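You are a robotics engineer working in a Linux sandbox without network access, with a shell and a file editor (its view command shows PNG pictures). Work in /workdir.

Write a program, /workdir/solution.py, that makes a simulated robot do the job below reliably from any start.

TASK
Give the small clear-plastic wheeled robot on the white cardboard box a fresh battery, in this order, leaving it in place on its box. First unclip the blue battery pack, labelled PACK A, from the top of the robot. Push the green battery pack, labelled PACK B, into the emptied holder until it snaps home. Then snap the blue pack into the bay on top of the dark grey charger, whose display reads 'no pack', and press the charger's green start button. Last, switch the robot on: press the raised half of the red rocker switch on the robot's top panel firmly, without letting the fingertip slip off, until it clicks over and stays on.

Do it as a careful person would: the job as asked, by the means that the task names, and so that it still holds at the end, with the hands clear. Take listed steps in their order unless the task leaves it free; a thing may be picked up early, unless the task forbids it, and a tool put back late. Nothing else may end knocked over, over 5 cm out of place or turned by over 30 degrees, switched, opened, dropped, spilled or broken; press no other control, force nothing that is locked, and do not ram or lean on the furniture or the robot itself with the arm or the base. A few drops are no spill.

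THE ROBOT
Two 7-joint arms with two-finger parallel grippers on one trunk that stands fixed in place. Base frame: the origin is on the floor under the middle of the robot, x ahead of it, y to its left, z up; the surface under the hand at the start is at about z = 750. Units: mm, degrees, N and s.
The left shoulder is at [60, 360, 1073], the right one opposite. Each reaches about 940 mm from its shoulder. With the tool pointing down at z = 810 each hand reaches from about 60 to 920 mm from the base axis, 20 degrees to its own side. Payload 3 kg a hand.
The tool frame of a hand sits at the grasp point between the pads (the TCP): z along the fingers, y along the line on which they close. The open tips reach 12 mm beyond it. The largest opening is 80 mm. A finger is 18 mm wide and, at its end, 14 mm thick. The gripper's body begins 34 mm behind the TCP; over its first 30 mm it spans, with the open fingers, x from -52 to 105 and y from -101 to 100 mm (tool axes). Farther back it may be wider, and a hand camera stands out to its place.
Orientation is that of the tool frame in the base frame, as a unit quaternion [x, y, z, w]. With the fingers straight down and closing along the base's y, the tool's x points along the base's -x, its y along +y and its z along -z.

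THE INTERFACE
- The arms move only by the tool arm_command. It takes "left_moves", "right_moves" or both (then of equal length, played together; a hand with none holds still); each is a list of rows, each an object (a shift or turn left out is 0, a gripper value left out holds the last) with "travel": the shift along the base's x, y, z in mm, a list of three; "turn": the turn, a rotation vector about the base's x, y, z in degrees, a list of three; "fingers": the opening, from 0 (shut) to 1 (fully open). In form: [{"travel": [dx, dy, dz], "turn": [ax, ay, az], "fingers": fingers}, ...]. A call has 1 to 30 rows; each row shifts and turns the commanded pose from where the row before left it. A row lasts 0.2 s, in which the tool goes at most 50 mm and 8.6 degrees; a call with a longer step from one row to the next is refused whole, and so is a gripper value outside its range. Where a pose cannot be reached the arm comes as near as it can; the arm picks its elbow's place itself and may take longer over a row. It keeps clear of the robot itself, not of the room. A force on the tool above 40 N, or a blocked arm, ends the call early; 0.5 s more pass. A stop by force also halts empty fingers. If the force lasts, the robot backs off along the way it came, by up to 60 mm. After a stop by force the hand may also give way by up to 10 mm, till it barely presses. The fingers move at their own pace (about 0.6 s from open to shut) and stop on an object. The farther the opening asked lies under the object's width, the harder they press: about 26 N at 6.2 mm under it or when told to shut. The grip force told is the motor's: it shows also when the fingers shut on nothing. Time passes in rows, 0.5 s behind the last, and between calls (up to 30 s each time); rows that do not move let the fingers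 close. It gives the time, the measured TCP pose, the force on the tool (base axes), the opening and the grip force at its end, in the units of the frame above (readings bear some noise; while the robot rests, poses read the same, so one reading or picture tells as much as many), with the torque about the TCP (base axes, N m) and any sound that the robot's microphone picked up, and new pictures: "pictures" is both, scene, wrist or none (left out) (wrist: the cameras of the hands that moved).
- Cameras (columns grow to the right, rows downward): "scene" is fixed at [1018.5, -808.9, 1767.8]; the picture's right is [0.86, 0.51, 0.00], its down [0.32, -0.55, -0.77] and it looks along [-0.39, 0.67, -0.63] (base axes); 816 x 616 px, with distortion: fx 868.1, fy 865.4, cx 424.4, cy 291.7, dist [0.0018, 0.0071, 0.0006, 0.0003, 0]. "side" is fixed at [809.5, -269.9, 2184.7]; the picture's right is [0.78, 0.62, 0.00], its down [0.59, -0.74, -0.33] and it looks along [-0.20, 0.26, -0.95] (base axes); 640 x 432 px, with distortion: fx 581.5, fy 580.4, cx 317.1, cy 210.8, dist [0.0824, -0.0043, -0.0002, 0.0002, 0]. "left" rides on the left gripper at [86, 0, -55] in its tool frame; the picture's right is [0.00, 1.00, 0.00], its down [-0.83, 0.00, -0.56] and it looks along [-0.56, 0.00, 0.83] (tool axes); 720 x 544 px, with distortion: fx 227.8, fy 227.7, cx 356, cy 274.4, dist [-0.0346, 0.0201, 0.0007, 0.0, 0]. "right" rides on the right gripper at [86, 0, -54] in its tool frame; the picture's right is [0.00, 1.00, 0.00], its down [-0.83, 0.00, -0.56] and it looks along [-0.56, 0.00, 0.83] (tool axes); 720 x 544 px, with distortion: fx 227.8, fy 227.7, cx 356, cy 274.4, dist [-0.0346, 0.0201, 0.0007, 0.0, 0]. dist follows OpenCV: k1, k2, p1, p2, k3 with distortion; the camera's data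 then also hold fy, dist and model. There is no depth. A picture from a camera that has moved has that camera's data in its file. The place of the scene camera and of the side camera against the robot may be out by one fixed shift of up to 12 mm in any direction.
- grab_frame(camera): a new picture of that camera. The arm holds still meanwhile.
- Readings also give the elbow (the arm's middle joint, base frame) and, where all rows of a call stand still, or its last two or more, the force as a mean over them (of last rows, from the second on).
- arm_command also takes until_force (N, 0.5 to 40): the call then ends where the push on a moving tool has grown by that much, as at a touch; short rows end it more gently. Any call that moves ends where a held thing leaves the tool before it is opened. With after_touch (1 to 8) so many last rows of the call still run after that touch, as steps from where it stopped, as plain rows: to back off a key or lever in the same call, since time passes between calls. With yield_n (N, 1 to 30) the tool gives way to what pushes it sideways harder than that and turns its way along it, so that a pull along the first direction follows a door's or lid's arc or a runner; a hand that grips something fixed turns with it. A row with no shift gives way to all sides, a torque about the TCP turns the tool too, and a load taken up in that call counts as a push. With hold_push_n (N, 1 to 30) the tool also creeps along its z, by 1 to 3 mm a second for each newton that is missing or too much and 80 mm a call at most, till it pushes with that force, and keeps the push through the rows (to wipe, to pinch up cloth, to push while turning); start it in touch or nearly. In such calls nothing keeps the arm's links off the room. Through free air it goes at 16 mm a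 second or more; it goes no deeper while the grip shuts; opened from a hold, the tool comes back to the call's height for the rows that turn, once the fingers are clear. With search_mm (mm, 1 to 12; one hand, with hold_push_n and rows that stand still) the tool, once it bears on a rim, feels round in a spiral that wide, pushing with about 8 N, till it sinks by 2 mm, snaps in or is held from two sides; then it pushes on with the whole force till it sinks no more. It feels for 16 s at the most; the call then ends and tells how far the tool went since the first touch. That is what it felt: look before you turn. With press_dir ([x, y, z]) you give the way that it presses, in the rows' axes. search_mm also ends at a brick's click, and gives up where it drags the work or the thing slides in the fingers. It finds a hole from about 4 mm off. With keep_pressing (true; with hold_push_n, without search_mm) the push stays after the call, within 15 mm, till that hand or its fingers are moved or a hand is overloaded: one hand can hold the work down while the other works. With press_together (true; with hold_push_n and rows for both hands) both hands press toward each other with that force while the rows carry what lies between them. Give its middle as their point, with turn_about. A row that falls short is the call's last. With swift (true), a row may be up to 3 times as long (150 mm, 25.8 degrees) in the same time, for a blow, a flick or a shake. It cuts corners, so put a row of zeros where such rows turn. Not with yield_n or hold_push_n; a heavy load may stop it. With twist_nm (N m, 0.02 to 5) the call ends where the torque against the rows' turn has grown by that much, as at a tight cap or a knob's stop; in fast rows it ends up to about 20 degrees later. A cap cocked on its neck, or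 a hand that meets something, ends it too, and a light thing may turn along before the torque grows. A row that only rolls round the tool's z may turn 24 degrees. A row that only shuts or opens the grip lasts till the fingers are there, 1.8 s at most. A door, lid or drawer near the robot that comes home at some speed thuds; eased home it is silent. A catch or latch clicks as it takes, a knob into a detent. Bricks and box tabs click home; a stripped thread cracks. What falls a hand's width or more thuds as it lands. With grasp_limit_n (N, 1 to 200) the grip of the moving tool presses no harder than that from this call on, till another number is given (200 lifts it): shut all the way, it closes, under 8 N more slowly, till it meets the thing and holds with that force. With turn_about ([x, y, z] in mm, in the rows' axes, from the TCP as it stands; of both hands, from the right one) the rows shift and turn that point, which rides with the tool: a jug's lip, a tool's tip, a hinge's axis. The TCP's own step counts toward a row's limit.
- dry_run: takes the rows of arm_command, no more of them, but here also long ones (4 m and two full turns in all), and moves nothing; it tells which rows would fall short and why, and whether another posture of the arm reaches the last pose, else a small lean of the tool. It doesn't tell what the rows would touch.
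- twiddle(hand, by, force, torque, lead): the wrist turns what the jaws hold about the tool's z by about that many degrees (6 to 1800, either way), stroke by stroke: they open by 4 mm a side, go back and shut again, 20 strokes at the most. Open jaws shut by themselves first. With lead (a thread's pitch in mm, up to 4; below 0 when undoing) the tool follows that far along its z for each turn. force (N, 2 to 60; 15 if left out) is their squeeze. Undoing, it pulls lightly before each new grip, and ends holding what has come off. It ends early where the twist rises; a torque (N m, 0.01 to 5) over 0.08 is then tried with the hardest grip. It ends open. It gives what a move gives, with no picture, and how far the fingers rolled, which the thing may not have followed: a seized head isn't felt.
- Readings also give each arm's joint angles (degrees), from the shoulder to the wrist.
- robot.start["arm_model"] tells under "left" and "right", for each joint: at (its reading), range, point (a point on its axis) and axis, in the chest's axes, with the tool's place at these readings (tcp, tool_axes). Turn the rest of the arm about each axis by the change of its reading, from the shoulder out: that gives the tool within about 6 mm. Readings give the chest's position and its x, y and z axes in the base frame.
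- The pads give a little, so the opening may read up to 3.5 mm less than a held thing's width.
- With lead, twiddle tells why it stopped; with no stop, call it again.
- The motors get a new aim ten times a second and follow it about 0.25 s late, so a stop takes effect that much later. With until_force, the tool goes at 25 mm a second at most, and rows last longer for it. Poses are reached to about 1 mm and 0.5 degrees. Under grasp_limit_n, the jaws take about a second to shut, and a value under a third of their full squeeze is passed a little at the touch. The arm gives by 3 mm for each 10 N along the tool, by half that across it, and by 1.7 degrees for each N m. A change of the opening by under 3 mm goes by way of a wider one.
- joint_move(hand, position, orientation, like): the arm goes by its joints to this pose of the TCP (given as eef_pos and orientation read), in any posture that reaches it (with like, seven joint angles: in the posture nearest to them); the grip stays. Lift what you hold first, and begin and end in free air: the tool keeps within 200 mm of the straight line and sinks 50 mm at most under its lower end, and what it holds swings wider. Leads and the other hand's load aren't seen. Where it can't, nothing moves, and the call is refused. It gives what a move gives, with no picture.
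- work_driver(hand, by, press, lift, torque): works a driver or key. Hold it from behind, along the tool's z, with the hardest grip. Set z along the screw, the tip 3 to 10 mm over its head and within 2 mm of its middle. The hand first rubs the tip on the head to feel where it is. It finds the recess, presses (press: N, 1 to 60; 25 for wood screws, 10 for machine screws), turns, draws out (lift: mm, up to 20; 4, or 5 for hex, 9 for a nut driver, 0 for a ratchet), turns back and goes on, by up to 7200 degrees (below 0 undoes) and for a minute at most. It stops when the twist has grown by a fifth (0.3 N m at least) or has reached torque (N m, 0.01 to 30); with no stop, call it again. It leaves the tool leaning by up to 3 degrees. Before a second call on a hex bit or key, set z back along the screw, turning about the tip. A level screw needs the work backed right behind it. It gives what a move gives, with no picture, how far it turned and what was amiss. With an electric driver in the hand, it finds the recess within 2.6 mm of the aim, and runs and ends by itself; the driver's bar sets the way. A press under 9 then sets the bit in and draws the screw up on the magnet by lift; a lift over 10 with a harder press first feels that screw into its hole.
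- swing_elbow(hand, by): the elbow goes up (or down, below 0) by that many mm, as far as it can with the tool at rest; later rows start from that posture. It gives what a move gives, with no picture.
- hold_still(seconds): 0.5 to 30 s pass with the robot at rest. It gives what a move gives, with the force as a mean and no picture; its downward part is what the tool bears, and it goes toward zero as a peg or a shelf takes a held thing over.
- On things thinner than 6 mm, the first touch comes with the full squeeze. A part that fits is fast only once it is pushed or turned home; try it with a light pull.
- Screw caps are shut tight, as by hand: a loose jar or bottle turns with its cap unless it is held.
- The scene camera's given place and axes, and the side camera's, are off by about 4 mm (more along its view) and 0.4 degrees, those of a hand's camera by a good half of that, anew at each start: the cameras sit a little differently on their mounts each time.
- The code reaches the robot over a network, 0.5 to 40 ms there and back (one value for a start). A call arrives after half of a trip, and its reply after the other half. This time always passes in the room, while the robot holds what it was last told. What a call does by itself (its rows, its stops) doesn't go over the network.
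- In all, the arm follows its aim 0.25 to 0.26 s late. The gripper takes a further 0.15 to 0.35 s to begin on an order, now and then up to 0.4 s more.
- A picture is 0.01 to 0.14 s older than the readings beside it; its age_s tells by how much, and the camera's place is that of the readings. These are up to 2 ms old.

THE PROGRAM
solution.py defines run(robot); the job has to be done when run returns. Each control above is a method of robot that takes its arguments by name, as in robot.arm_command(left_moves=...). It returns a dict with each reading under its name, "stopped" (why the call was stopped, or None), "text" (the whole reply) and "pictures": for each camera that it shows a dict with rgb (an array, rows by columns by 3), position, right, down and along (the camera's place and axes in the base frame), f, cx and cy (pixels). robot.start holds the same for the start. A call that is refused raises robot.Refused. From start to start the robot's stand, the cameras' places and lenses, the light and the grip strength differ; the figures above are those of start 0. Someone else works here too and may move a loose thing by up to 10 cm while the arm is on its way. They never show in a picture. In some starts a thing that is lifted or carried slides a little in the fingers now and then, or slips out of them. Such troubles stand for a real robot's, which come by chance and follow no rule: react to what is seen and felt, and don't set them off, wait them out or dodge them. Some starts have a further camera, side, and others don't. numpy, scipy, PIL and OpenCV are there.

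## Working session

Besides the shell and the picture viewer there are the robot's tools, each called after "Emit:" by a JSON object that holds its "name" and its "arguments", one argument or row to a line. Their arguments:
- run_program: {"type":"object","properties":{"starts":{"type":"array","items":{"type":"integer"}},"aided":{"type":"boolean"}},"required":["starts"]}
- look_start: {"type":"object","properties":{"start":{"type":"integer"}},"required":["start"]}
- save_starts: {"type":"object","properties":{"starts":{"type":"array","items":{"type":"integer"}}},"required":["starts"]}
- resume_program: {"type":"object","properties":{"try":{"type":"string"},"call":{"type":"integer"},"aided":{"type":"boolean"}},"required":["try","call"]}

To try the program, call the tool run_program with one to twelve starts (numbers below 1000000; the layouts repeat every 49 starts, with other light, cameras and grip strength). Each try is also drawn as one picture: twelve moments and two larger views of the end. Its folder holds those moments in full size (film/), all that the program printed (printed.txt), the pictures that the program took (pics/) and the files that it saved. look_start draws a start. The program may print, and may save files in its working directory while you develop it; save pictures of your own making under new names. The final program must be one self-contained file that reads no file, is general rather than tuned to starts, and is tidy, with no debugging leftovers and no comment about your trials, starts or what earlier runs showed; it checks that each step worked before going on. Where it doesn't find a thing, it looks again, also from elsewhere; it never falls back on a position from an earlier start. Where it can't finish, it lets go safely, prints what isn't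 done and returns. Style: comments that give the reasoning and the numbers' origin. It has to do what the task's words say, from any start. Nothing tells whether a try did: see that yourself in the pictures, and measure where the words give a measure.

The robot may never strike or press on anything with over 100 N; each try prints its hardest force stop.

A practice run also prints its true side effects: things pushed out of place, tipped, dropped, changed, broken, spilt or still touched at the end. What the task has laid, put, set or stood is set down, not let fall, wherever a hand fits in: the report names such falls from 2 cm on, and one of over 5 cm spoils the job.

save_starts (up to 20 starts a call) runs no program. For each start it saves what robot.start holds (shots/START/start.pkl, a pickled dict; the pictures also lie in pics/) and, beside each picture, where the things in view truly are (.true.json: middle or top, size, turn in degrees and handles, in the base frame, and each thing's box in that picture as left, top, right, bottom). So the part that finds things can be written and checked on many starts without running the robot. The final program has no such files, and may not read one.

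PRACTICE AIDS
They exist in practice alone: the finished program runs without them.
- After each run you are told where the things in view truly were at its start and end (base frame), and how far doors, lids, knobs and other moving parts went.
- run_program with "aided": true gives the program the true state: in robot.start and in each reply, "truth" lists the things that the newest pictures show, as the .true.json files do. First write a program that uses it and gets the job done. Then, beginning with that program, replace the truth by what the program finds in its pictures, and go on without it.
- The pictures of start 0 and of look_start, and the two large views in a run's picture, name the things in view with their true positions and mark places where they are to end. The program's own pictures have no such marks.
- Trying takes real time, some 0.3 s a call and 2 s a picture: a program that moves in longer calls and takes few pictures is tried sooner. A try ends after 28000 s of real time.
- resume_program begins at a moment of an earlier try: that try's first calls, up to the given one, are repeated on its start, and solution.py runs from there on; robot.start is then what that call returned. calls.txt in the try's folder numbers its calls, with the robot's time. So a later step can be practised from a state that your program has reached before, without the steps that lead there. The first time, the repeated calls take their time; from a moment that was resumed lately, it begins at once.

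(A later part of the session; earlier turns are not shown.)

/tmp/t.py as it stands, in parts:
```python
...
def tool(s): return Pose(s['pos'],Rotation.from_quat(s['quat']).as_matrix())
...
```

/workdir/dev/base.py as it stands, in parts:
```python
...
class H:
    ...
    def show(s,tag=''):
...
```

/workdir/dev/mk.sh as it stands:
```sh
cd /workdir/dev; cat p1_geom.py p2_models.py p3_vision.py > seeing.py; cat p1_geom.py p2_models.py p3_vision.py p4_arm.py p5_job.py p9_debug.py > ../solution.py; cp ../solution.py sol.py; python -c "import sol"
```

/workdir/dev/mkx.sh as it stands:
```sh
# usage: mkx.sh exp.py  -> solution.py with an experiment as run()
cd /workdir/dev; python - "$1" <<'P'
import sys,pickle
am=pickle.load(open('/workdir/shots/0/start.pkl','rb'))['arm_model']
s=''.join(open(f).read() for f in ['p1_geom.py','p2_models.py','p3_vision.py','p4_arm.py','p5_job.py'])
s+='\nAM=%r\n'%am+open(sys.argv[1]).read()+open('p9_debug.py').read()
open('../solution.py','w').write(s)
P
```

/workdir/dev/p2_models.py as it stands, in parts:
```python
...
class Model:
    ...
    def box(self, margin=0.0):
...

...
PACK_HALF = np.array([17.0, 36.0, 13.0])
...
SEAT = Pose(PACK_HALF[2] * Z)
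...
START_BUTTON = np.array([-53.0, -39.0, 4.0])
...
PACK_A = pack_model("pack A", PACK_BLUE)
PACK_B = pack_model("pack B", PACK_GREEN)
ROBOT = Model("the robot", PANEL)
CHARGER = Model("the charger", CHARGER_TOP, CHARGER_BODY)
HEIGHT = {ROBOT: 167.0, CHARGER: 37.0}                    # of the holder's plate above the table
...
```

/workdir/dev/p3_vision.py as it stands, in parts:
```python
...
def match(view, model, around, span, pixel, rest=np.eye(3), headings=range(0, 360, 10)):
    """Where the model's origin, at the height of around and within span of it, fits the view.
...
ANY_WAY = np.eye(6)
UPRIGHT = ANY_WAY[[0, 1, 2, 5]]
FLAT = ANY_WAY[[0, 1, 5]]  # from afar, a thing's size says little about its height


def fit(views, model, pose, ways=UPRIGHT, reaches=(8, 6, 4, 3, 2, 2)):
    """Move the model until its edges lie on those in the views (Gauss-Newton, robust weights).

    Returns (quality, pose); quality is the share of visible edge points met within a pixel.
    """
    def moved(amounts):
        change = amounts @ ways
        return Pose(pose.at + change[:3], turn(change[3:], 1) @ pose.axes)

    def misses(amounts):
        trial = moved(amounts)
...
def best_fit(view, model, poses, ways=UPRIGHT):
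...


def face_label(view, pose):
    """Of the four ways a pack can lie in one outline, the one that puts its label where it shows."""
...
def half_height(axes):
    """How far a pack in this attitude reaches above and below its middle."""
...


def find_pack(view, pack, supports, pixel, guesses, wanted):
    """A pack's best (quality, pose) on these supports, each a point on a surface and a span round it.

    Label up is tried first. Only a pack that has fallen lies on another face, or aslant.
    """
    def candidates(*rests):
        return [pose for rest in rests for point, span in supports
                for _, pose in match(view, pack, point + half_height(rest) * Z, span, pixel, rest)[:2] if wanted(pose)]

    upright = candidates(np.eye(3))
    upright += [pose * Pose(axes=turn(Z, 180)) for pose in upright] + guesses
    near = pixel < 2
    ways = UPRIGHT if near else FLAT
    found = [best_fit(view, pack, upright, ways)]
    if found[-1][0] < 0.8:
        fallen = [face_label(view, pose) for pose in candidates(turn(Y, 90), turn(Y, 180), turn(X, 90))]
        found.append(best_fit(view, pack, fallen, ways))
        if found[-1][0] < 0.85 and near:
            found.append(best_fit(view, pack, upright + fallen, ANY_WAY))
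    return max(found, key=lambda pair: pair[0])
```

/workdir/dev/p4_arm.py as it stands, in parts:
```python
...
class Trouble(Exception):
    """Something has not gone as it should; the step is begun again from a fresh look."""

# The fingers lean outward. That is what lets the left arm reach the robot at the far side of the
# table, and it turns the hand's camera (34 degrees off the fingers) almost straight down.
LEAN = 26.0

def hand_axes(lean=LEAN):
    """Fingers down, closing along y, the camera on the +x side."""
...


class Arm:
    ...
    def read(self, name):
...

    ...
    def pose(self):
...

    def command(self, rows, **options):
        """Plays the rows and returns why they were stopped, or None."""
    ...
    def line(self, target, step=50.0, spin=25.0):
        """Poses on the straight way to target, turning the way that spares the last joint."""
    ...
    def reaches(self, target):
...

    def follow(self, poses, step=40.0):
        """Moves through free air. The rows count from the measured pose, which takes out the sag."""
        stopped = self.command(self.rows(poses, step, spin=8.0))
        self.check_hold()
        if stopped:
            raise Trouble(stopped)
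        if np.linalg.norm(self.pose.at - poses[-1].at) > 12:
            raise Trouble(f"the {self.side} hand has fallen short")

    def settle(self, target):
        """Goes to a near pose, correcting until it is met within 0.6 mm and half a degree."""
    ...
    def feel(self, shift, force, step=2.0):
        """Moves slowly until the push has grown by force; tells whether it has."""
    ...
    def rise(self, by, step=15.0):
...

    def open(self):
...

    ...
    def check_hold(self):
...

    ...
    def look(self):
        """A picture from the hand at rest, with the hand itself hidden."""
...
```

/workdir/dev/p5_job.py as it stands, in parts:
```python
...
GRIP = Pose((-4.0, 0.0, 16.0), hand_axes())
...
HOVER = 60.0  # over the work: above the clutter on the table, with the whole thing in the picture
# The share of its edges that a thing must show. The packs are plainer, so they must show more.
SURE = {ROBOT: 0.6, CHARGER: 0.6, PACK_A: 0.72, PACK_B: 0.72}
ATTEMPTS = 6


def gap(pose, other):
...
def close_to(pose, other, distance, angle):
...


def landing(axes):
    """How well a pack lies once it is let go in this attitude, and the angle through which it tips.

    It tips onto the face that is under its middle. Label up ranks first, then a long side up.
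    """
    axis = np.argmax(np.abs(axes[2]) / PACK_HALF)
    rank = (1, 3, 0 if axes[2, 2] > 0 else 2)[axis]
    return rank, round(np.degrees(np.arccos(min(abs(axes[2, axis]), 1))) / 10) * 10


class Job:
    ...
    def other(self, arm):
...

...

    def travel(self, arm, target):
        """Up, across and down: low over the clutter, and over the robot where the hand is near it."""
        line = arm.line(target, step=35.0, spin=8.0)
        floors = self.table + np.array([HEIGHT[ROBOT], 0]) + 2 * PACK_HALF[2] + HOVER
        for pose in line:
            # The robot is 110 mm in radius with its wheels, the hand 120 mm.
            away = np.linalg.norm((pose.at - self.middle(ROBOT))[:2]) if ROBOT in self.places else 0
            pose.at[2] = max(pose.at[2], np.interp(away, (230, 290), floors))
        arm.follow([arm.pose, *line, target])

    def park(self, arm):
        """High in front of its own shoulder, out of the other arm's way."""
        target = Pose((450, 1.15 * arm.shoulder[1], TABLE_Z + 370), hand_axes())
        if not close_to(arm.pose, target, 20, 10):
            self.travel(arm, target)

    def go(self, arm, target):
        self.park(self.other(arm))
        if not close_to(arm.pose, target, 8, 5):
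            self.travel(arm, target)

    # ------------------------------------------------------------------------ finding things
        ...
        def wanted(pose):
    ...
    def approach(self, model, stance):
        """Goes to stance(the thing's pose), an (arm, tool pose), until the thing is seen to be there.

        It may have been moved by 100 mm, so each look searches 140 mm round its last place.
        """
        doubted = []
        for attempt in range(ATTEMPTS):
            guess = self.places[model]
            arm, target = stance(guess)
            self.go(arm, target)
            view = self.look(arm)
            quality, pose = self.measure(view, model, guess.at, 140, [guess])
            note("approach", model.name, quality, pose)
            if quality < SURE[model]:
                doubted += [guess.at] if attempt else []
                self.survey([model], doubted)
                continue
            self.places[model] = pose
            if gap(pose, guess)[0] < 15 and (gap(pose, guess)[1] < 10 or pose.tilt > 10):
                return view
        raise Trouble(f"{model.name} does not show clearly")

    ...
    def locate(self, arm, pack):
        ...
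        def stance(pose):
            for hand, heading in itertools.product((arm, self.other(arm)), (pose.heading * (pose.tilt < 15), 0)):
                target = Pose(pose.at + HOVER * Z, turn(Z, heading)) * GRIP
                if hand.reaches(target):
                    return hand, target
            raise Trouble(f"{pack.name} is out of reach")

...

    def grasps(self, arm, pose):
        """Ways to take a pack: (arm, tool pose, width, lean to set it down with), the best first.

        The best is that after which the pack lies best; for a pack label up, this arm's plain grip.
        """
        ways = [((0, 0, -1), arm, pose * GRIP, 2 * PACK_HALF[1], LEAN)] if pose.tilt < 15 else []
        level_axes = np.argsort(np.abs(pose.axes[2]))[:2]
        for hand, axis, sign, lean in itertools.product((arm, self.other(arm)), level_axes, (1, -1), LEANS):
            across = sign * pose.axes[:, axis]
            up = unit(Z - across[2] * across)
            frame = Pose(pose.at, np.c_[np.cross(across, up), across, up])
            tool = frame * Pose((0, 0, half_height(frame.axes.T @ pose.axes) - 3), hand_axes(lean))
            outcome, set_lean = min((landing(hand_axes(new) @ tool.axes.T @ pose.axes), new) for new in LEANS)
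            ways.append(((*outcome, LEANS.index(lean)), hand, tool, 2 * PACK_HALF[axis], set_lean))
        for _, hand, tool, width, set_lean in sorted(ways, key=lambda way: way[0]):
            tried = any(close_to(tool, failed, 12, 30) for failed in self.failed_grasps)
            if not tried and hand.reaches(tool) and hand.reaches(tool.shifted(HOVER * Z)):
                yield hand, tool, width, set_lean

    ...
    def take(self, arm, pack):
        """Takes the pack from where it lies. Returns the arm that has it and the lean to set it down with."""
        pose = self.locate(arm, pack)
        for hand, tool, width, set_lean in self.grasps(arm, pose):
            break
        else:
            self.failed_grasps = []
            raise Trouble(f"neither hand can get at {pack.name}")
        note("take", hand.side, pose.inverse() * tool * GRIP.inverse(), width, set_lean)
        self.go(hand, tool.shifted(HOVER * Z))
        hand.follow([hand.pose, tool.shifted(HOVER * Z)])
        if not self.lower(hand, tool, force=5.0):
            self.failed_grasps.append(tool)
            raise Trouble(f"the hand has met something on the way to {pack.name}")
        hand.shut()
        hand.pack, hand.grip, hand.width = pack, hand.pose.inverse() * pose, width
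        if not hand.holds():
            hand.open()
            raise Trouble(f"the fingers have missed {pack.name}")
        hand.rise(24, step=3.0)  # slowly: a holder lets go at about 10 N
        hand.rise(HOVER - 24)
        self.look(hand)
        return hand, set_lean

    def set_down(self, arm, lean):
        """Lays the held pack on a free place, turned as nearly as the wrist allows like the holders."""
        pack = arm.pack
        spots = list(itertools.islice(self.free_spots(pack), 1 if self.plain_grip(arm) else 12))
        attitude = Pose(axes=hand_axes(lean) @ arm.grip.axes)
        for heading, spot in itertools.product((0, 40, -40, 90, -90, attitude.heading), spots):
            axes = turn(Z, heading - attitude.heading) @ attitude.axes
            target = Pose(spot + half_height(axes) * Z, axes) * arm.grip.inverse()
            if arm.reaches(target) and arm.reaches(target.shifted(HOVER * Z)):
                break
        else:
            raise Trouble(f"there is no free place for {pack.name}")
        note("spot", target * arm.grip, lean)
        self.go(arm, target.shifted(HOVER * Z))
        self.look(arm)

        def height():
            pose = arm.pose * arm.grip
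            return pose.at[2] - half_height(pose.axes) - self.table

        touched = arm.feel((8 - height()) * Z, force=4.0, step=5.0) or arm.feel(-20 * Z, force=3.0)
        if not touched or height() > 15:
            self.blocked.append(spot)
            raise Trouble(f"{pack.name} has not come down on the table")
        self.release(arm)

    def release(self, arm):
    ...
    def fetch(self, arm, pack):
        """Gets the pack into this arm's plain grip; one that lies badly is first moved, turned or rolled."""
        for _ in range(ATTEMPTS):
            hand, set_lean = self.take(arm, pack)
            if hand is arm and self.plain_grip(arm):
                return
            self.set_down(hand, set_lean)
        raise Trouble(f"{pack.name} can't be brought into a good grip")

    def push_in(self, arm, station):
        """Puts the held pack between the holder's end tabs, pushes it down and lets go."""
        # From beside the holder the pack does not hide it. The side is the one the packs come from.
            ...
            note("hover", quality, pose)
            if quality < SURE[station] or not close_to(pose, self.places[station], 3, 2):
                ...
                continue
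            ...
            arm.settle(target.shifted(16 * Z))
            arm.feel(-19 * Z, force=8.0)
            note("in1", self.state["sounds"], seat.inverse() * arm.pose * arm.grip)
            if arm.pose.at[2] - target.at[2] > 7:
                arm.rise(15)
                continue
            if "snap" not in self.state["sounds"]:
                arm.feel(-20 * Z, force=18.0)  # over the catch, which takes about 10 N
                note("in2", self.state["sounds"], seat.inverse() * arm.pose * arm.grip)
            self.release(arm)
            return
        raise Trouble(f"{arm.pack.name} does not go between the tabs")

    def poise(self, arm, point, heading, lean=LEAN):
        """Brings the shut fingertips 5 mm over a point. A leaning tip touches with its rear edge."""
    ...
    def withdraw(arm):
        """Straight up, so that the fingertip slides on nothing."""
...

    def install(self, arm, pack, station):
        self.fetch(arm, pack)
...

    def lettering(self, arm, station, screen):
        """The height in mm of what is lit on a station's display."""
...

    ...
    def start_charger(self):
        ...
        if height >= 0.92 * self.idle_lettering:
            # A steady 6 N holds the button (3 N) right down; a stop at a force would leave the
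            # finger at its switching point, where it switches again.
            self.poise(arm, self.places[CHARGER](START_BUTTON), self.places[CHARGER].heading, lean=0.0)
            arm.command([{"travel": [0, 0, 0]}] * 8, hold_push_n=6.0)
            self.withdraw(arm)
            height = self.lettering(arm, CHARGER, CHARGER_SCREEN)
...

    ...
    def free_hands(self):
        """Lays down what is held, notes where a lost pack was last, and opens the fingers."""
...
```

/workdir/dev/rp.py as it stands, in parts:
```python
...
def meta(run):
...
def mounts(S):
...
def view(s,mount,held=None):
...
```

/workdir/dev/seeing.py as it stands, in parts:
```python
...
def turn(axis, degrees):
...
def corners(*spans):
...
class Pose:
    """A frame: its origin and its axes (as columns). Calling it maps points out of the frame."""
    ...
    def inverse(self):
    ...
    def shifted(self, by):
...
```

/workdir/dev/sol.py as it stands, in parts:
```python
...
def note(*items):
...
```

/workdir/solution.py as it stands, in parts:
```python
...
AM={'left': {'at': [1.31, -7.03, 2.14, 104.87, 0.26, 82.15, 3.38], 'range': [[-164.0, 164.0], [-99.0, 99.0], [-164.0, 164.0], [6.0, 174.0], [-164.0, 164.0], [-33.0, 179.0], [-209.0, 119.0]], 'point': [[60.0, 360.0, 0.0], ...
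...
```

Emit:
{"name": "resume_program", "arguments": {
  "try": "016_start110",
  "call": 99
}}

```text
start 110: the program ran to its end; ended at 368 s after 191 calls; force stops 5, the hardest at 40 N; side effects: none; picture: runs/017_start110/film.png
truly, at the start (base frame, mm): wheeled chassis middle [881.0, 288.0, 857.0], turned -90.0 degrees; pack charger middle [663.0, -200.0, 774.0], turned -90.0 degrees; charger start button middle [633.0, -239.0, 785.0], slid to -0.0 (shut 0.0, open 2.0); chassis power switch middle [858.0, 316.0, 924.0], turned to -12.0 degrees (shut -12.0, open 12.0); orange ball middle [625.0, 280.0, 785.0], turned -90.0 degrees; roller button middle [854.0, 296.0, 922.0], slid to -0.0 (shut 0.0, open 2.0)
truly, at the end (base frame, mm): wheeled chassis middle [882.0, 287.0, 857.0], turned -90.0 degrees; pack charger middle [663.0, -194.0, 774.0], turned -90.0 degrees; charger start button middle [633.0, -233.0, 785.0], slid to -0.0 (shut 0.0, open 2.0); chassis power switch middle [859.0, 316.0, 924.0], turned to -12.0 degrees (shut -12.0, open 12.0); battery pack middle [687.0, -194.0, 800.0], turned -90.0 degrees; motor lead middle [591.0, -293.0, 751.0], turned -65.0 degrees; board on its block middle [610.0, -390.0, 757.0], turned -90.0 degrees; wood offcut middle [731.0, -103.0, 751.0], turned -90.0 degrees; pack charger plug middle [790.0, -360.0, 835.0], turned -90.0 degrees; pack charger cord middle [728.0, -403.0, 756.0]; hex key middle [730.0, -20.0, 752.0], turned -85.0 degrees; soldering iron middle [702.0, -530.0, 791.0], turned 0.0 degrees; iron rest middle [732.0, -530.0, 776.0], turned -90.0 degrees; wood offcut middle [753.0, 60.0, 751.0], turned -50.0 degrees; red spare wheel middle [640.0, 90.0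, 758.0], turned -90.0 degrees; iron cord middle [657.0, -607.0, 756.0]
truly, parts that move: charger start button slides from 0 (shut) to 2 (open) mm: -0 at the start, -0 to 2 on the way, -0 at the end; chassis power switch turns from -12 (shut) to 12 (open) degrees: -12 at the start, -12 to -12 on the way, -12 at the end; roller button slides from 0 (shut) to 2 (open) mm: -0 at the start, -0 to -0 on the way, -0 at the end; soldering switch turns from -12 (shut) to 12 (open) degrees: -12 at the start, -12 to -12 on the way, -12 at the end; speed dial turns from 0 (shut) to 270 (open) degrees: 0 at the start, 0 to 0 on the way, 0 at the end; kick button slides from 0 (shut) to 2 (open) mm: -0 at the start, -0 to -0 on the way, -0 at the end; zero button slides from 0 (shut) to 2 (open) mm: -0 at the start, -0 to -0 on the way, -0 at the end; dribbler roller turns from 0 (shut) to 360 (open) degrees: -0 at the start, -0 to -0 on the way, -0 at the end
h6 | 0/1/1(0.0,-1.6,7) 0/1/1(0.0,-1.7,6) 0/1/1(0.0,-1.7,7) 0/1/1(0.0,-1.6,7) 0/1/1(0.0,-1.7,5) 0/1/1(0.0,-1.6,6) 0/2/2(0.0,-1.6,6)
h4 | 0/1/1(0.0,-1.6,4) 0/1/1(0.0,-1.4,4) 0/1/1(0.0,-1.4,3) 0/1/1(0.0,-1.6,4) 0/1/1(0.0,-1.6,6) 0/1/1(0.0,-1.6,4) 0/1/1(0.0,-1.4,4)
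h10 | 0/2/2(0.0,-1.6,9) 0/4/7(0.0,-1.0,2)!measured one 0/3/3(0.0,-1.6,1)!measured one 0/2/2(0.0,-1.5,11) 0/1/1(0.0,-1.6,9) 0/4/5(0.0,-1.6,2)!measured one 0/2/2(0.0,-1.7,10)
f1+h6 | 0/1/1(0.1,-1.4,6) 0/1/1(0.5,-1.7,6) 0/1/1(0.4,-1.6,8) 0/1/1(0.5,-1.7,6) 0/1/1(0.4,-1.8,7) 0/4/4(0.4,-1.4,7) 0/1/1(0.7,-1.6,7)
f1+h10 | 0/1/1(0.1,-1.7,11) 0/1/1(0.4,-1.7,11) 0/2/2(0.5,-1.7,11) 0/1/1(0.5,-1.8,11) 0/1/1(0.5,-1.8,10) 0/1/1(0.6,-1.5,9) 0/2/2(0.4,-1.0,1)!measured one
h6 n3 | 0/1/1(0.0,-1.6,5) 0/1/1(0.0,-1.6,5) 0/2/2(0.0,-1.4,2)!measured one 0/1/1(0.0,-1.6,3) 0/1/1(0.0,-1.7,1) 0/1/1(0.0,-1.6,2) 0/0/0(0.0,0.3,1)
```

```bash
cd /workdir; cat > dev/x1.py <<'E'
def run(robot):
    robot.start.setdefault("arm_model", AM)
    job = Job(robot); a = job.right
    button = np.array([633.0, -239.0, 791.0])
    def T(z): return {"travel": [0, 0, z]}
    touch = Pose(button + 12 * Z, hand_axes(0))
    for name, pre, force, n in [("h4", 0, 4, 8), ("h3.5", 0, 3.5, 8), ("h3", 0, 3, 8), ("f1+h4", 1.0, 4, 8), ("f1+h3.5", 1.0, 3.5, 8), ("f1+h3", 1.0, 3, 8), ("h4", 0, 4, 8)]:
        out = []
        for h in np.arange(1.5, 6.1, .4):
            a.settle(touch.shifted(h * Z)); job.state["sounds"] = []
            n0 = z0 = 0
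            if pre:
                a.feel(-10 * Z, pre, step=0.5); n0 = len(job.state["sounds"]); z0 = a.pose.at[2] - touch.at[2]
            s = a.command([T(0)] * n, hold_push_n=force); z = a.pose.at[2] - touch.at[2]; f = a.read("ft_force")[2]
            n1 = len(job.state["sounds"])
            a.rise(12)
            out.append(f"{n0}{n1}{len(job.state['sounds'])}({z:.1f},{f:.0f})" + ("!" + s[-12:] if s else ""))
        print(name, "|", " ".join(out))
E
sh dev/mkx.sh x1.py
```

```text
(no output)
```

Emit:
{"name": "resume_program", "arguments": {
  "try": "016_start110",
  "call": 99
}}

```text
start 110: the program ran to its end; ended at 642 s after 423 calls; force stops 0; side effects: none; picture: runs/018_start110/film.png
truly, at the start (base frame, mm): wheeled chassis middle [881.0, 288.0, 857.0], turned -90.0 degrees; pack charger middle [663.0, -200.0, 774.0], turned -90.0 degrees; charger start button middle [633.0, -239.0, 785.0], slid to -0.0 (shut 0.0, open 2.0); chassis power switch middle [858.0, 316.0, 924.0], turned to -12.0 degrees (shut -12.0, open 12.0); orange ball middle [625.0, 280.0, 785.0], turned -90.0 degrees; roller button middle [854.0, 296.0, 922.0], slid to -0.0 (shut 0.0, open 2.0)
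truly, at the end (base frame, mm): wheeled chassis middle [882.0, 287.0, 857.0], turned -90.0 degrees; pack charger middle [663.0, -199.0, 774.0], turned -90.0 degrees; charger start button middle [633.0, -238.0, 785.0], slid to -0.0 (shut 0.0, open 2.0); chassis power switch middle [859.0, 316.0, 924.0], turned to -12.0 degrees (shut -12.0, open 12.0); battery pack middle [687.0, -199.0, 800.0], turned -90.0 degrees; motor lead middle [591.0, -293.0, 751.0], turned -65.0 degrees; board on its block middle [610.0, -390.0, 757.0], turned -90.0 degrees; wood offcut middle [731.0, -103.0, 751.0], turned -90.0 degrees; pack charger plug middle [790.0, -360.0, 835.0], turned -90.0 degrees; pack charger cord middle [728.0, -405.0, 756.0]; hex key middle [730.0, -20.0, 752.0], turned -85.0 degrees; soldering iron middle [702.0, -530.0, 791.0], turned 0.0 degrees; iron rest middle [732.0, -530.0, 776.0], turned -90.0 degrees; wood offcut middle [753.0, 60.0, 751.0], turned -50.0 degrees; red spare wheel middle [640.0, 90.0, 758.0], turned -90.0 degrees; iron cord middle [657.0, -607.0, 756.0]
truly, parts that move: charger start button slides from 0 (shut) to 2 (open) mm: -0 at the start, -0 to 2 on the way, -0 at the end; chassis power switch turns from -12 (shut) to 12 (open) degrees: -12 at the start, -12 to -12 on the way, -12 at the end; roller button slides from 0 (shut) to 2 (open) mm: -0 at the start, -0 to -0 on the way, -0 at the end
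h4 | 011(-1.4,5) 011(-1.7,4) 011(-1.5,5) 011(-1.5,3) 033(-1.8,5) 011(-1.6,5) 011(-1.7,3) 011(-1.5,3) 011(-1.7,5) 022(-1.5,3) 011(-1.6,5) 022(-1.6,5)
h3.5 | 022(-1.3,4) 011(-1.7,4) 022(-1.4,4) 011(-1.5,4) 011(-1.6,2) 011(-1.4,2) 011(-1.5,3) 011(-1.3,3) 011(-1.6,5) 011(-1.6,4) 011(-1.6,5) 011(-1.7,5)
h3 | 011(-1.3,3) 011(-1.3,3) 022(-1.7,4) 011(-1.6,5) 011(-1.4,2) 011(-1.4,3) 011(-1.5,2) 011(-1.7,3) 011(-1.3,3) 011(-1.6,1) 011(-1.4,2) 011(-1.7,2)
f1+h4 | 011(-1.8,4) 011(-1.5,2) 011(-1.5,4) 011(-1.8,5) 011(-1.5,4) 011(-1.8,4) 011(-1.6,4) 011(-1.5,3) 011(-1.5,4) 011(-1.6,4) 011(-1.4,4) 011(-1.5,2)
f1+h3.5 | 011(-1.6,5) 011(-1.5,3) 011(-1.6,2) 011(-1.7,6) 011(-1.4,4) 011(-1.7,5) 011(-1.5,4) 011(-1.6,2) 011(-1.5,3) 011(-1.4,3) 011(-1.5,3) 011(-1.5,3)
f1+h3 | 011(-1.5,3) 011(-1.6,3) 011(-1.5,3) 011(-1.6,4) 011(-1.5,3) 011(-1.5,5) 011(-1.6,2) 011(-1.5,2) 011(-1.4,3) 011(-1.5,3) 011(-1.6,5) 011(-1.6,3)
h4 | 022(-1.7,5) 011(-1.5,3) 011(-1.3,3) 011(-1.6,3) 011(-1.6,5) 011(-1.4,3) 011(-1.3,3) 011(-1.6,3) 022(-1.5,3) 011(-1.5,3) 011(-1.8,5) 011(-1.7,6)
```

```bash
cd /workdir/dev; sh mk.sh; nproc; ls ../runs/*/pics -d; cat > t13.py <<'E'
from rp import *
from multiprocessing import Pool
cv2.setNumThreads(1)
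def work(run):
    S=meta(run); mt=mounts(S); out=[]
    for c,s in S.items():
        if s['w']<79: continue
        v=view(s,mt); 
        foot=np.array([s['pos'][0]+60,s['pos'][1],750.]); far=s['pos'][2]>1100
        for pack in (M.PACK_A,M.PACK_B):
            for nm,rest in (('up',np.eye(3)),('side',M.turn(M.Y,90)),('down',M.turn(M.Y,180)),('end',M.turn(M.X,90))):
                for sc,p in M.match(v,pack,foot+M.half_height(rest)*M.Z,520 if far else 200,3. if far else 1.5,rest):
                    if nm!='up': p=M.face_label(v,p)
                    q,p=M.fit([v],pack,p,M.FLAT if far else M.UPRIGHT)
                    if q>.68: out.append(f"{run[-3:]} #{c} {pack.name[-1]} {nm} sc{sc:.2f} q{q:.2f} {p.at.round()}")
    return out
with Pool(3) as P:
    for o in P.map(work,['016_start110','016_start112']): print('\n'.join(o))
E
time python t13.py
```

```text
2
../runs/011_start101/pics
../runs/014_start102/pics
../runs/014_start103/pics
../runs/014_start104/pics
../runs/014_start105/pics
../runs/014_start106/pics
../runs/014_start107/pics
../runs/014_start108/pics
../runs/014_start109/pics
../runs/016_start110/pics
../runs/016_start111/pics
../runs/016_start112/pics
110 #3 B up sc0.74 q0.80 [627. -65. 763.]
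110 #3 B down sc0.58 q0.79 [627. -65. 763.]
110 #31 B up sc0.77 q0.99 [625. -65. 763.]
110 #31 B down sc0.61 q0.99 [625. -65. 763.]
110 #64 A up sc0.83 q0.96 [808. -15. 763.]
110 #64 A down sc0.61 q0.96 [808. -15. 763.]
110 #95 A end sc0.29 q0.71 [ 695. -179.  770.]
110 #113 A end sc0.53 q0.75 [ 695. -226.  753.]
112 #3 B up sc0.70 q0.82 [576. -63. 763.]
112 #3 B down sc0.59 q0.82 [576. -63. 763.]
112 #5 A end sc0.62 q0.71 [848. 232. 771.]
112 #7 A end sc0.62 q0.72 [848. 232. 770.]
112 #32 B up sc0.78 q0.98 [575. -65. 762.]
112 #32 B down sc0.59 q0.98 [575. -65. 762.]
real	3m45.206s
user	5m15.479s
sys	0m1.328s
```

```bash
cd /workdir/dev; python - <<'E'
import re
s=open('p3_vision.py').read()
a=s.index('def find_pack')
s=s[:a]+'''def find_pack(view, pack, supports, pixel, guesses, wanted):
    """A pack's best (quality, pose) on these supports, each a point on a surface and a span round it.

    Label up is tried first. Only a pack that has fallen lies on another face, or aslant. Standing
    on end comes last, as that small outline can also fit a part of a pack that is lying.
    """
    def candidates(*rests):
        return [face_label(view, pose) for rest in rests for point, span in supports
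                for _, pose in match(view, pack, point + half_height(rest) * Z, span, pixel, rest)[:2] if wanted(pose)]

    def quality():
        return max(quality for quality, _ in found)

    near = pixel < 2
    ways = UPRIGHT if near else FLAT
    lying = candidates(np.eye(3)) + guesses
    found = [best_fit(view, pack, lying, ways)]
    if quality() < 0.8:
        fallen = candidates(turn(Y, 90), turn(Y, 180))
        found.append(best_fit(view, pack, fallen, ways))
        if quality() < 0.85 and near:
            found.append(best_fit(view, pack, lying + fallen, ANY_WAY))
    if quality() < SURE[pack]:
        found.append(best_fit(view, pack, candidates(turn(X, 90)), ways))
    return max(found, key=lambda pair: pair[0])

'''
s=s.replace('''

def fit(views''','''# The share of its edges that a thing must show. The packs are plainer, so they must show more.
SURE = {ROBOT: 0.6, CHARGER: 0.6, PACK_A: 0.72, PACK_B: 0.72}


def fit(views''').replace("little about its height\n# The share","little about its height\n\n# The share")
open('p3_vision.py','w').write(s)
E
sed -n '/^# The ways in which/,/^def fit/p' p3_vision.py
```

```text
# The ways in which a fit may move a thing: three shifts, then three turns (base axes).
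ANY_WAY = np.eye(6)
UPRIGHT = ANY_WAY[[0, 1, 2, 5]]
FLAT = ANY_WAY[[0, 1, 5]]  # from afar, a thing's size says little about its height

# The share of its edges that a thing must show. The packs are plainer, so they must show more.
SURE = {ROBOT: 0.6, CHARGER: 0.6, PACK_A: 0.72, PACK_B: 0.72}


def fit(views, model, pose, ways=UPRIGHT, reaches=(8, 6, 4, 3, 2, 2)):
```

```bash
cd /workdir/dev; python - <<'E'
s=open('p3_vision.py').read()
a=s.index('    def candidates(*rests)')
s=s[:a]+'''    def candidates(rest):
        return [pose for point, span in supports
                for _, pose in match(view, pack, point + half_height(rest) * Z, span, pixel, rest)[:2] if wanted(pose)]

    def fallen(*rests):
        return [face_label(view, pose) for rest in rests for pose in candidates(rest)]

    def best():
        return max(found, key=lambda pair: pair[0])

    near = pixel < 2
    ways = UPRIGHT if near else FLAT
    upright = [pose * Pose(axes=turn(Z, heading)) for pose in candidates(np.eye(3)) for heading in (0, 180)]
    found = [best_fit(view, pack, upright + guesses, ways)]
    if best()[0] < 0.8:
        lying = fallen(turn(Y, 90), turn(Y, 180))
        found.append(best_fit(view, pack, lying, ways))
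        if best()[0] < 0.85 and near:
            found.append(best_fit(view, pack, upright + guesses + lying, ANY_WAY))
    if best()[0] < SURE[pack]:
        found.append(best_fit(view, pack, fallen(turn(X, 90)), ways))
    return best()

'''
open('p3_vision.py','w').write(s)

s=open('p4_arm.py').read()
s=s.replace('''

# The fingers lean''','''

class Knock(Trouble):
    """The arm has met something in what was taken for free air."""


# The fingers lean''')
s=s.replace('''        self.check_hold()
        if stopped:
            raise Trouble(stopped)
        if np.linalg.norm(self.pose.at - poses[-1].at) > 12:''','''        self.check_hold()
        if stopped:
            raise Knock(stopped)
        if np.linalg.norm(self.pose.at - poses[-1].at) > 12:''')
open('p4_arm.py','w').write(s)

s=open('p5_job.py').read()
s=s.replace('''# The share of its edges that a thing must show. The packs are plainer, so they must show more.
SURE = {ROBOT: 0.6, CHARGER: 0.6, PACK_A: 0.72, PACK_B: 0.72}
''','''# Points on the open fingers and on the hand's body, in the tool frame, from the task's figures.
FINGERS = np.vstack([corners((-9, 9), (-54, -40, 40, 54), (12, -6)), corners((-11, 11), (-70, 70), (-30,))])
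HAND = np.vstack([FINGERS, corners((-52, 25, 105), (-100, -50, 0, 50, 100), (-34, -64))])
ROBOT_RADIUS = 110.0  # with its wheels
''')
a=s.index('    def travel(self'); b=s.index('    def park(self')
s=s[:a]+'''    def from_robot(self, points):
        return np.linalg.norm((points - self.middle(ROBOT))[..., :2], axis=-1) if ROBOT in self.places else 0.0

    def aloft(self, pose):
        """The pose, raised if need be: over the clutter, and over the robot where the hand (120 mm) is near it."""
        floors = self.table + np.array([HEIGHT[ROBOT], 0]) + 2 * PACK_HALF[2] + HOVER
        floor = np.interp(self.from_robot(pose.at) - ROBOT_RADIUS, (120, 180), floors)
        return pose.shifted(max(floor - pose.at[2], 0) * Z)

    def travel(self, arm, target):
        """Up, across and down, never lower than is safe; what lies lower is reached by feel."""
        if not close_to(arm.pose, self.aloft(target), 8, 5):
            arm.follow([arm.pose, *map(self.aloft, arm.line(target, step=35.0, spin=8.0))])

'''+s[b:]
s=s.replace('''        self.park(self.other(arm))
        if not close_to(arm.pose, target, 8, 5):
            self.travel(arm, target)
''','''        self.park(self.other(arm))
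        self.travel(arm, target)
''')
s=s.replace('''                target = Pose(pose.at + HOVER * Z, turn(Z, heading)) * GRIP
''','''                target = self.aloft(Pose(pose.at + HOVER * Z, turn(Z, heading)) * GRIP)
''')
s=s.replace('''    def grasps(self, arm, pose):''','''    def has_room(self, tool, pack):
        """Whether the open hand at this pose is clear of the robot, the charger and the other pack."""
        hand = tool(HAND)
        if np.any((self.from_robot(hand) < ROBOT_RADIUS) & (hand[:, 2] < self.places[ROBOT].at[2])):
            return False
        for model in CHARGER, PACK_B if pack is PACK_A else PACK_A:
            middle, half = model.body[:2]
            if np.all(np.abs((self.places[model].inverse() * tool)(FINGERS) - middle) < half + 3, axis=1).any():
                return False
        return True

    def grasps(self, arm, pack):''')
s=s.replace('''        ways = [((0, 0, -1), arm''','''        pose = self.places[pack]
        ways = [((0, 0, -1), arm''')
s=s.replace('''            if not tried and hand.reaches(tool) and hand.reaches(tool.shifted(HOVER * Z)):''','''            if not tried and self.has_room(tool, pack) and hand.reaches(tool) and hand.reaches(self.over(tool)):''')
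s=s.replace('''    def travel(self, arm, target):''','''    def over(self, pose):
        return self.aloft(pose.shifted(HOVER * Z))

    def travel(self, arm, target):''')
s=s.replace("self.grasps(arm, pose):","self.grasps(arm, pack):")
s=s.replace('''        self.go(hand, tool.shifted(HOVER * Z))
        hand.follow([hand.pose, tool.shifted(HOVER * Z)])
''','''        self.go(hand, self.over(tool))
        hand.follow([hand.pose, self.over(tool)])
''')
s=s.replace("arm.reaches(target.shifted(HOVER * Z))","arm.reaches(self.over(target))").replace("self.go(arm, target.shifted(HOVER * Z))","self.go(arm, self.over(target))")
s=s.replace("target = self.aloft(Pose(pose.at + HOVER * Z, turn(Z, heading)) * GRIP)","target = self.over(Pose(pose.at, turn(Z, heading)) * GRIP)")
a=s.index('    def install(self'); b=s.index('    def lettering(self')
s=s[:a]+'''    def sits(self, arm, pack, seat):
        """Whether the pack is seen to lie on its seat. The robot shifts by up to 2 mm on its box."""
        self.go(arm, self.over(seat * GRIP))
        quality, pose = fit([self.look(arm)], pack, seat)
        note("seated", self.state["sounds"], seat.inverse() * pose, quality)
        # In a holder, a fifth of the pack's outline is black on black.
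        return quality > 0.8 * SURE[pack] and close_to(pose, seat, 6, 6)

    def snapped(self):
        """A catch snaps as it takes and pops as it lets go."""
        return [sound for sound in self.state["sounds"] if sound in ("snap", "pop")][-1:] == ["snap"]

    def install(self, arm, pack, station):
        self.fetch(arm, pack)
        self.state["sounds"] = []
        self.push_in(arm, station)
        seat = self.places[station] * SEAT
        if not self.snapped() and self.sits(arm, pack, seat):
            self.poise(arm, seat((PACK_HALF + 4) * Z), seat.heading)
            arm.feel(-28 * Z, force=20.0, step=1.5)
            self.withdraw(arm)
        if not self.snapped() or not self.sits(arm, pack, seat):
            raise Trouble(f"{pack.name} has not snapped home in {station.name}")

'''+s[b:]
s=s.replace('''            # A steady 6 N holds the button (3 N) right down; a stop at a force would leave the
            # finger at its switching point, where it switches again.
            self.poise(arm, self.places[CHARGER](START_BUTTON), self.places[CHARGER].heading, lean=0.0)
            arm.command([{"travel": [0, 0, 0]}] * 8, hold_push_n=6.0)
''','''            # A light touch, then a steady push that just holds the button (under 3 N) down. A stop
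            # at a force, or a harder push, makes the finger bounce, and each bounce switches.
            self.poise(arm, self.places[CHARGER](START_BUTTON), self.places[CHARGER].heading, lean=0.0)
            arm.feel(-9 * Z, force=1.0, step=0.5)
            arm.command([{"travel": [0, 0, 0]}] * 8, hold_push_n=3.7)
''')
s=s.replace('''        for _ in range(ATTEMPTS):
            try:
                self.free_hands()
                step()
                return True
            except (Trouble, self.robot.Refused) as trouble:
                print(f"Trouble: {trouble}.")
        return False
''','''        """Tries a step several times, but not on after a second knock: the way is then really barred."""
        knocks = 0
        for _ in range(ATTEMPTS):
            try:
                self.free_hands()
                step()
                return True
            except (Trouble, self.robot.Refused) as trouble:
                print(f"Trouble: {trouble}.")
                knocks += isinstance(trouble, Knock)
                if knocks == 2:
                    break
        return False
''')
open('p5_job.py','w').write(s)
E
sh mk.sh; grep -n "HOVER" p5_job.py
```

```text
9:HOVER = 60.0  # over the work: above the clutter on the table, with the whole thing in the picture
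64:        floors = self.table + np.array([HEIGHT[ROBOT], 0]) + 2 * PACK_HALF[2] + HOVER
69:        return self.aloft(pose.shifted(HOVER * Z))
268:        hand.rise(HOVER - 24)
301:        arm.rise(HOVER)
360:        arm.rise(HOVER)
400:        self.visit(self.left, ROBOT, (SEAT * GRIP).shifted(HOVER * Z))
```

```bash
cd /workdir/dev; python - <<'E'
s=open('p5_job.py').read()
s=s.replace('''def landing(axes):''','''def convincing(model, quality, pose, expected):
    """A thing that is where it was expected may show less: a pack in a holder is partly black on black."""
    return quality > 0 and quality > SURE[model] * (0.8 if close_to(pose, expected, 6, 6) else 1.0)


def landing(axes):''')
s=s.replace('''            if quality < SURE[model]:
                doubted''','''            if not convincing(model, quality, pose, guess):
                doubted''')
s=s.replace('''        # In a holder, a fifth of the pack's outline is black on black.
        return quality > 0.8 * SURE[pack] and close_to(pose, seat, 6, 6)''','''        return convincing(pack, quality, pose, seat) and close_to(pose, seat, 6, 6)''')
s=s.replace('''            arm.feel(-19 * Z, force=8.0)
            note("in1", self.state["sounds"], seat.inverse() * arm.pose * arm.grip)
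            if arm.pose.at[2] - target.at[2] > 7:
                arm.rise(15)
                continue
            if "snap" not in self.state["sounds"]:
                arm.feel(-20 * Z, force=18.0)  # over the catch, which takes about 10 N
                note("in2", self.state["sounds"], seat.inverse() * arm.pose * arm.grip)
            self.release(arm)
            return
''','''            arm.feel(-19 * Z, force=8.0)
            note("in1", self.state["sounds"], seat.inverse() * arm.pose * arm.grip)
            if not self.snapped() and arm.pose.at[2] < target.at[2] + 7:
                arm.feel(-20 * Z, force=18.0)  # over the catch, which takes about 10 N
                note("in2", self.state["sounds"], seat.inverse() * arm.pose * arm.grip)
            if self.snapped() or abs(arm.pose.at[2] - target.at[2]) < 7:
                self.release(arm)
                return
            arm.rise(target.at[2] + 30 - arm.pose.at[2])
''')
open('p5_job.py','w').write(s)
E
sh mk.sh
```

```text
(no output)
```

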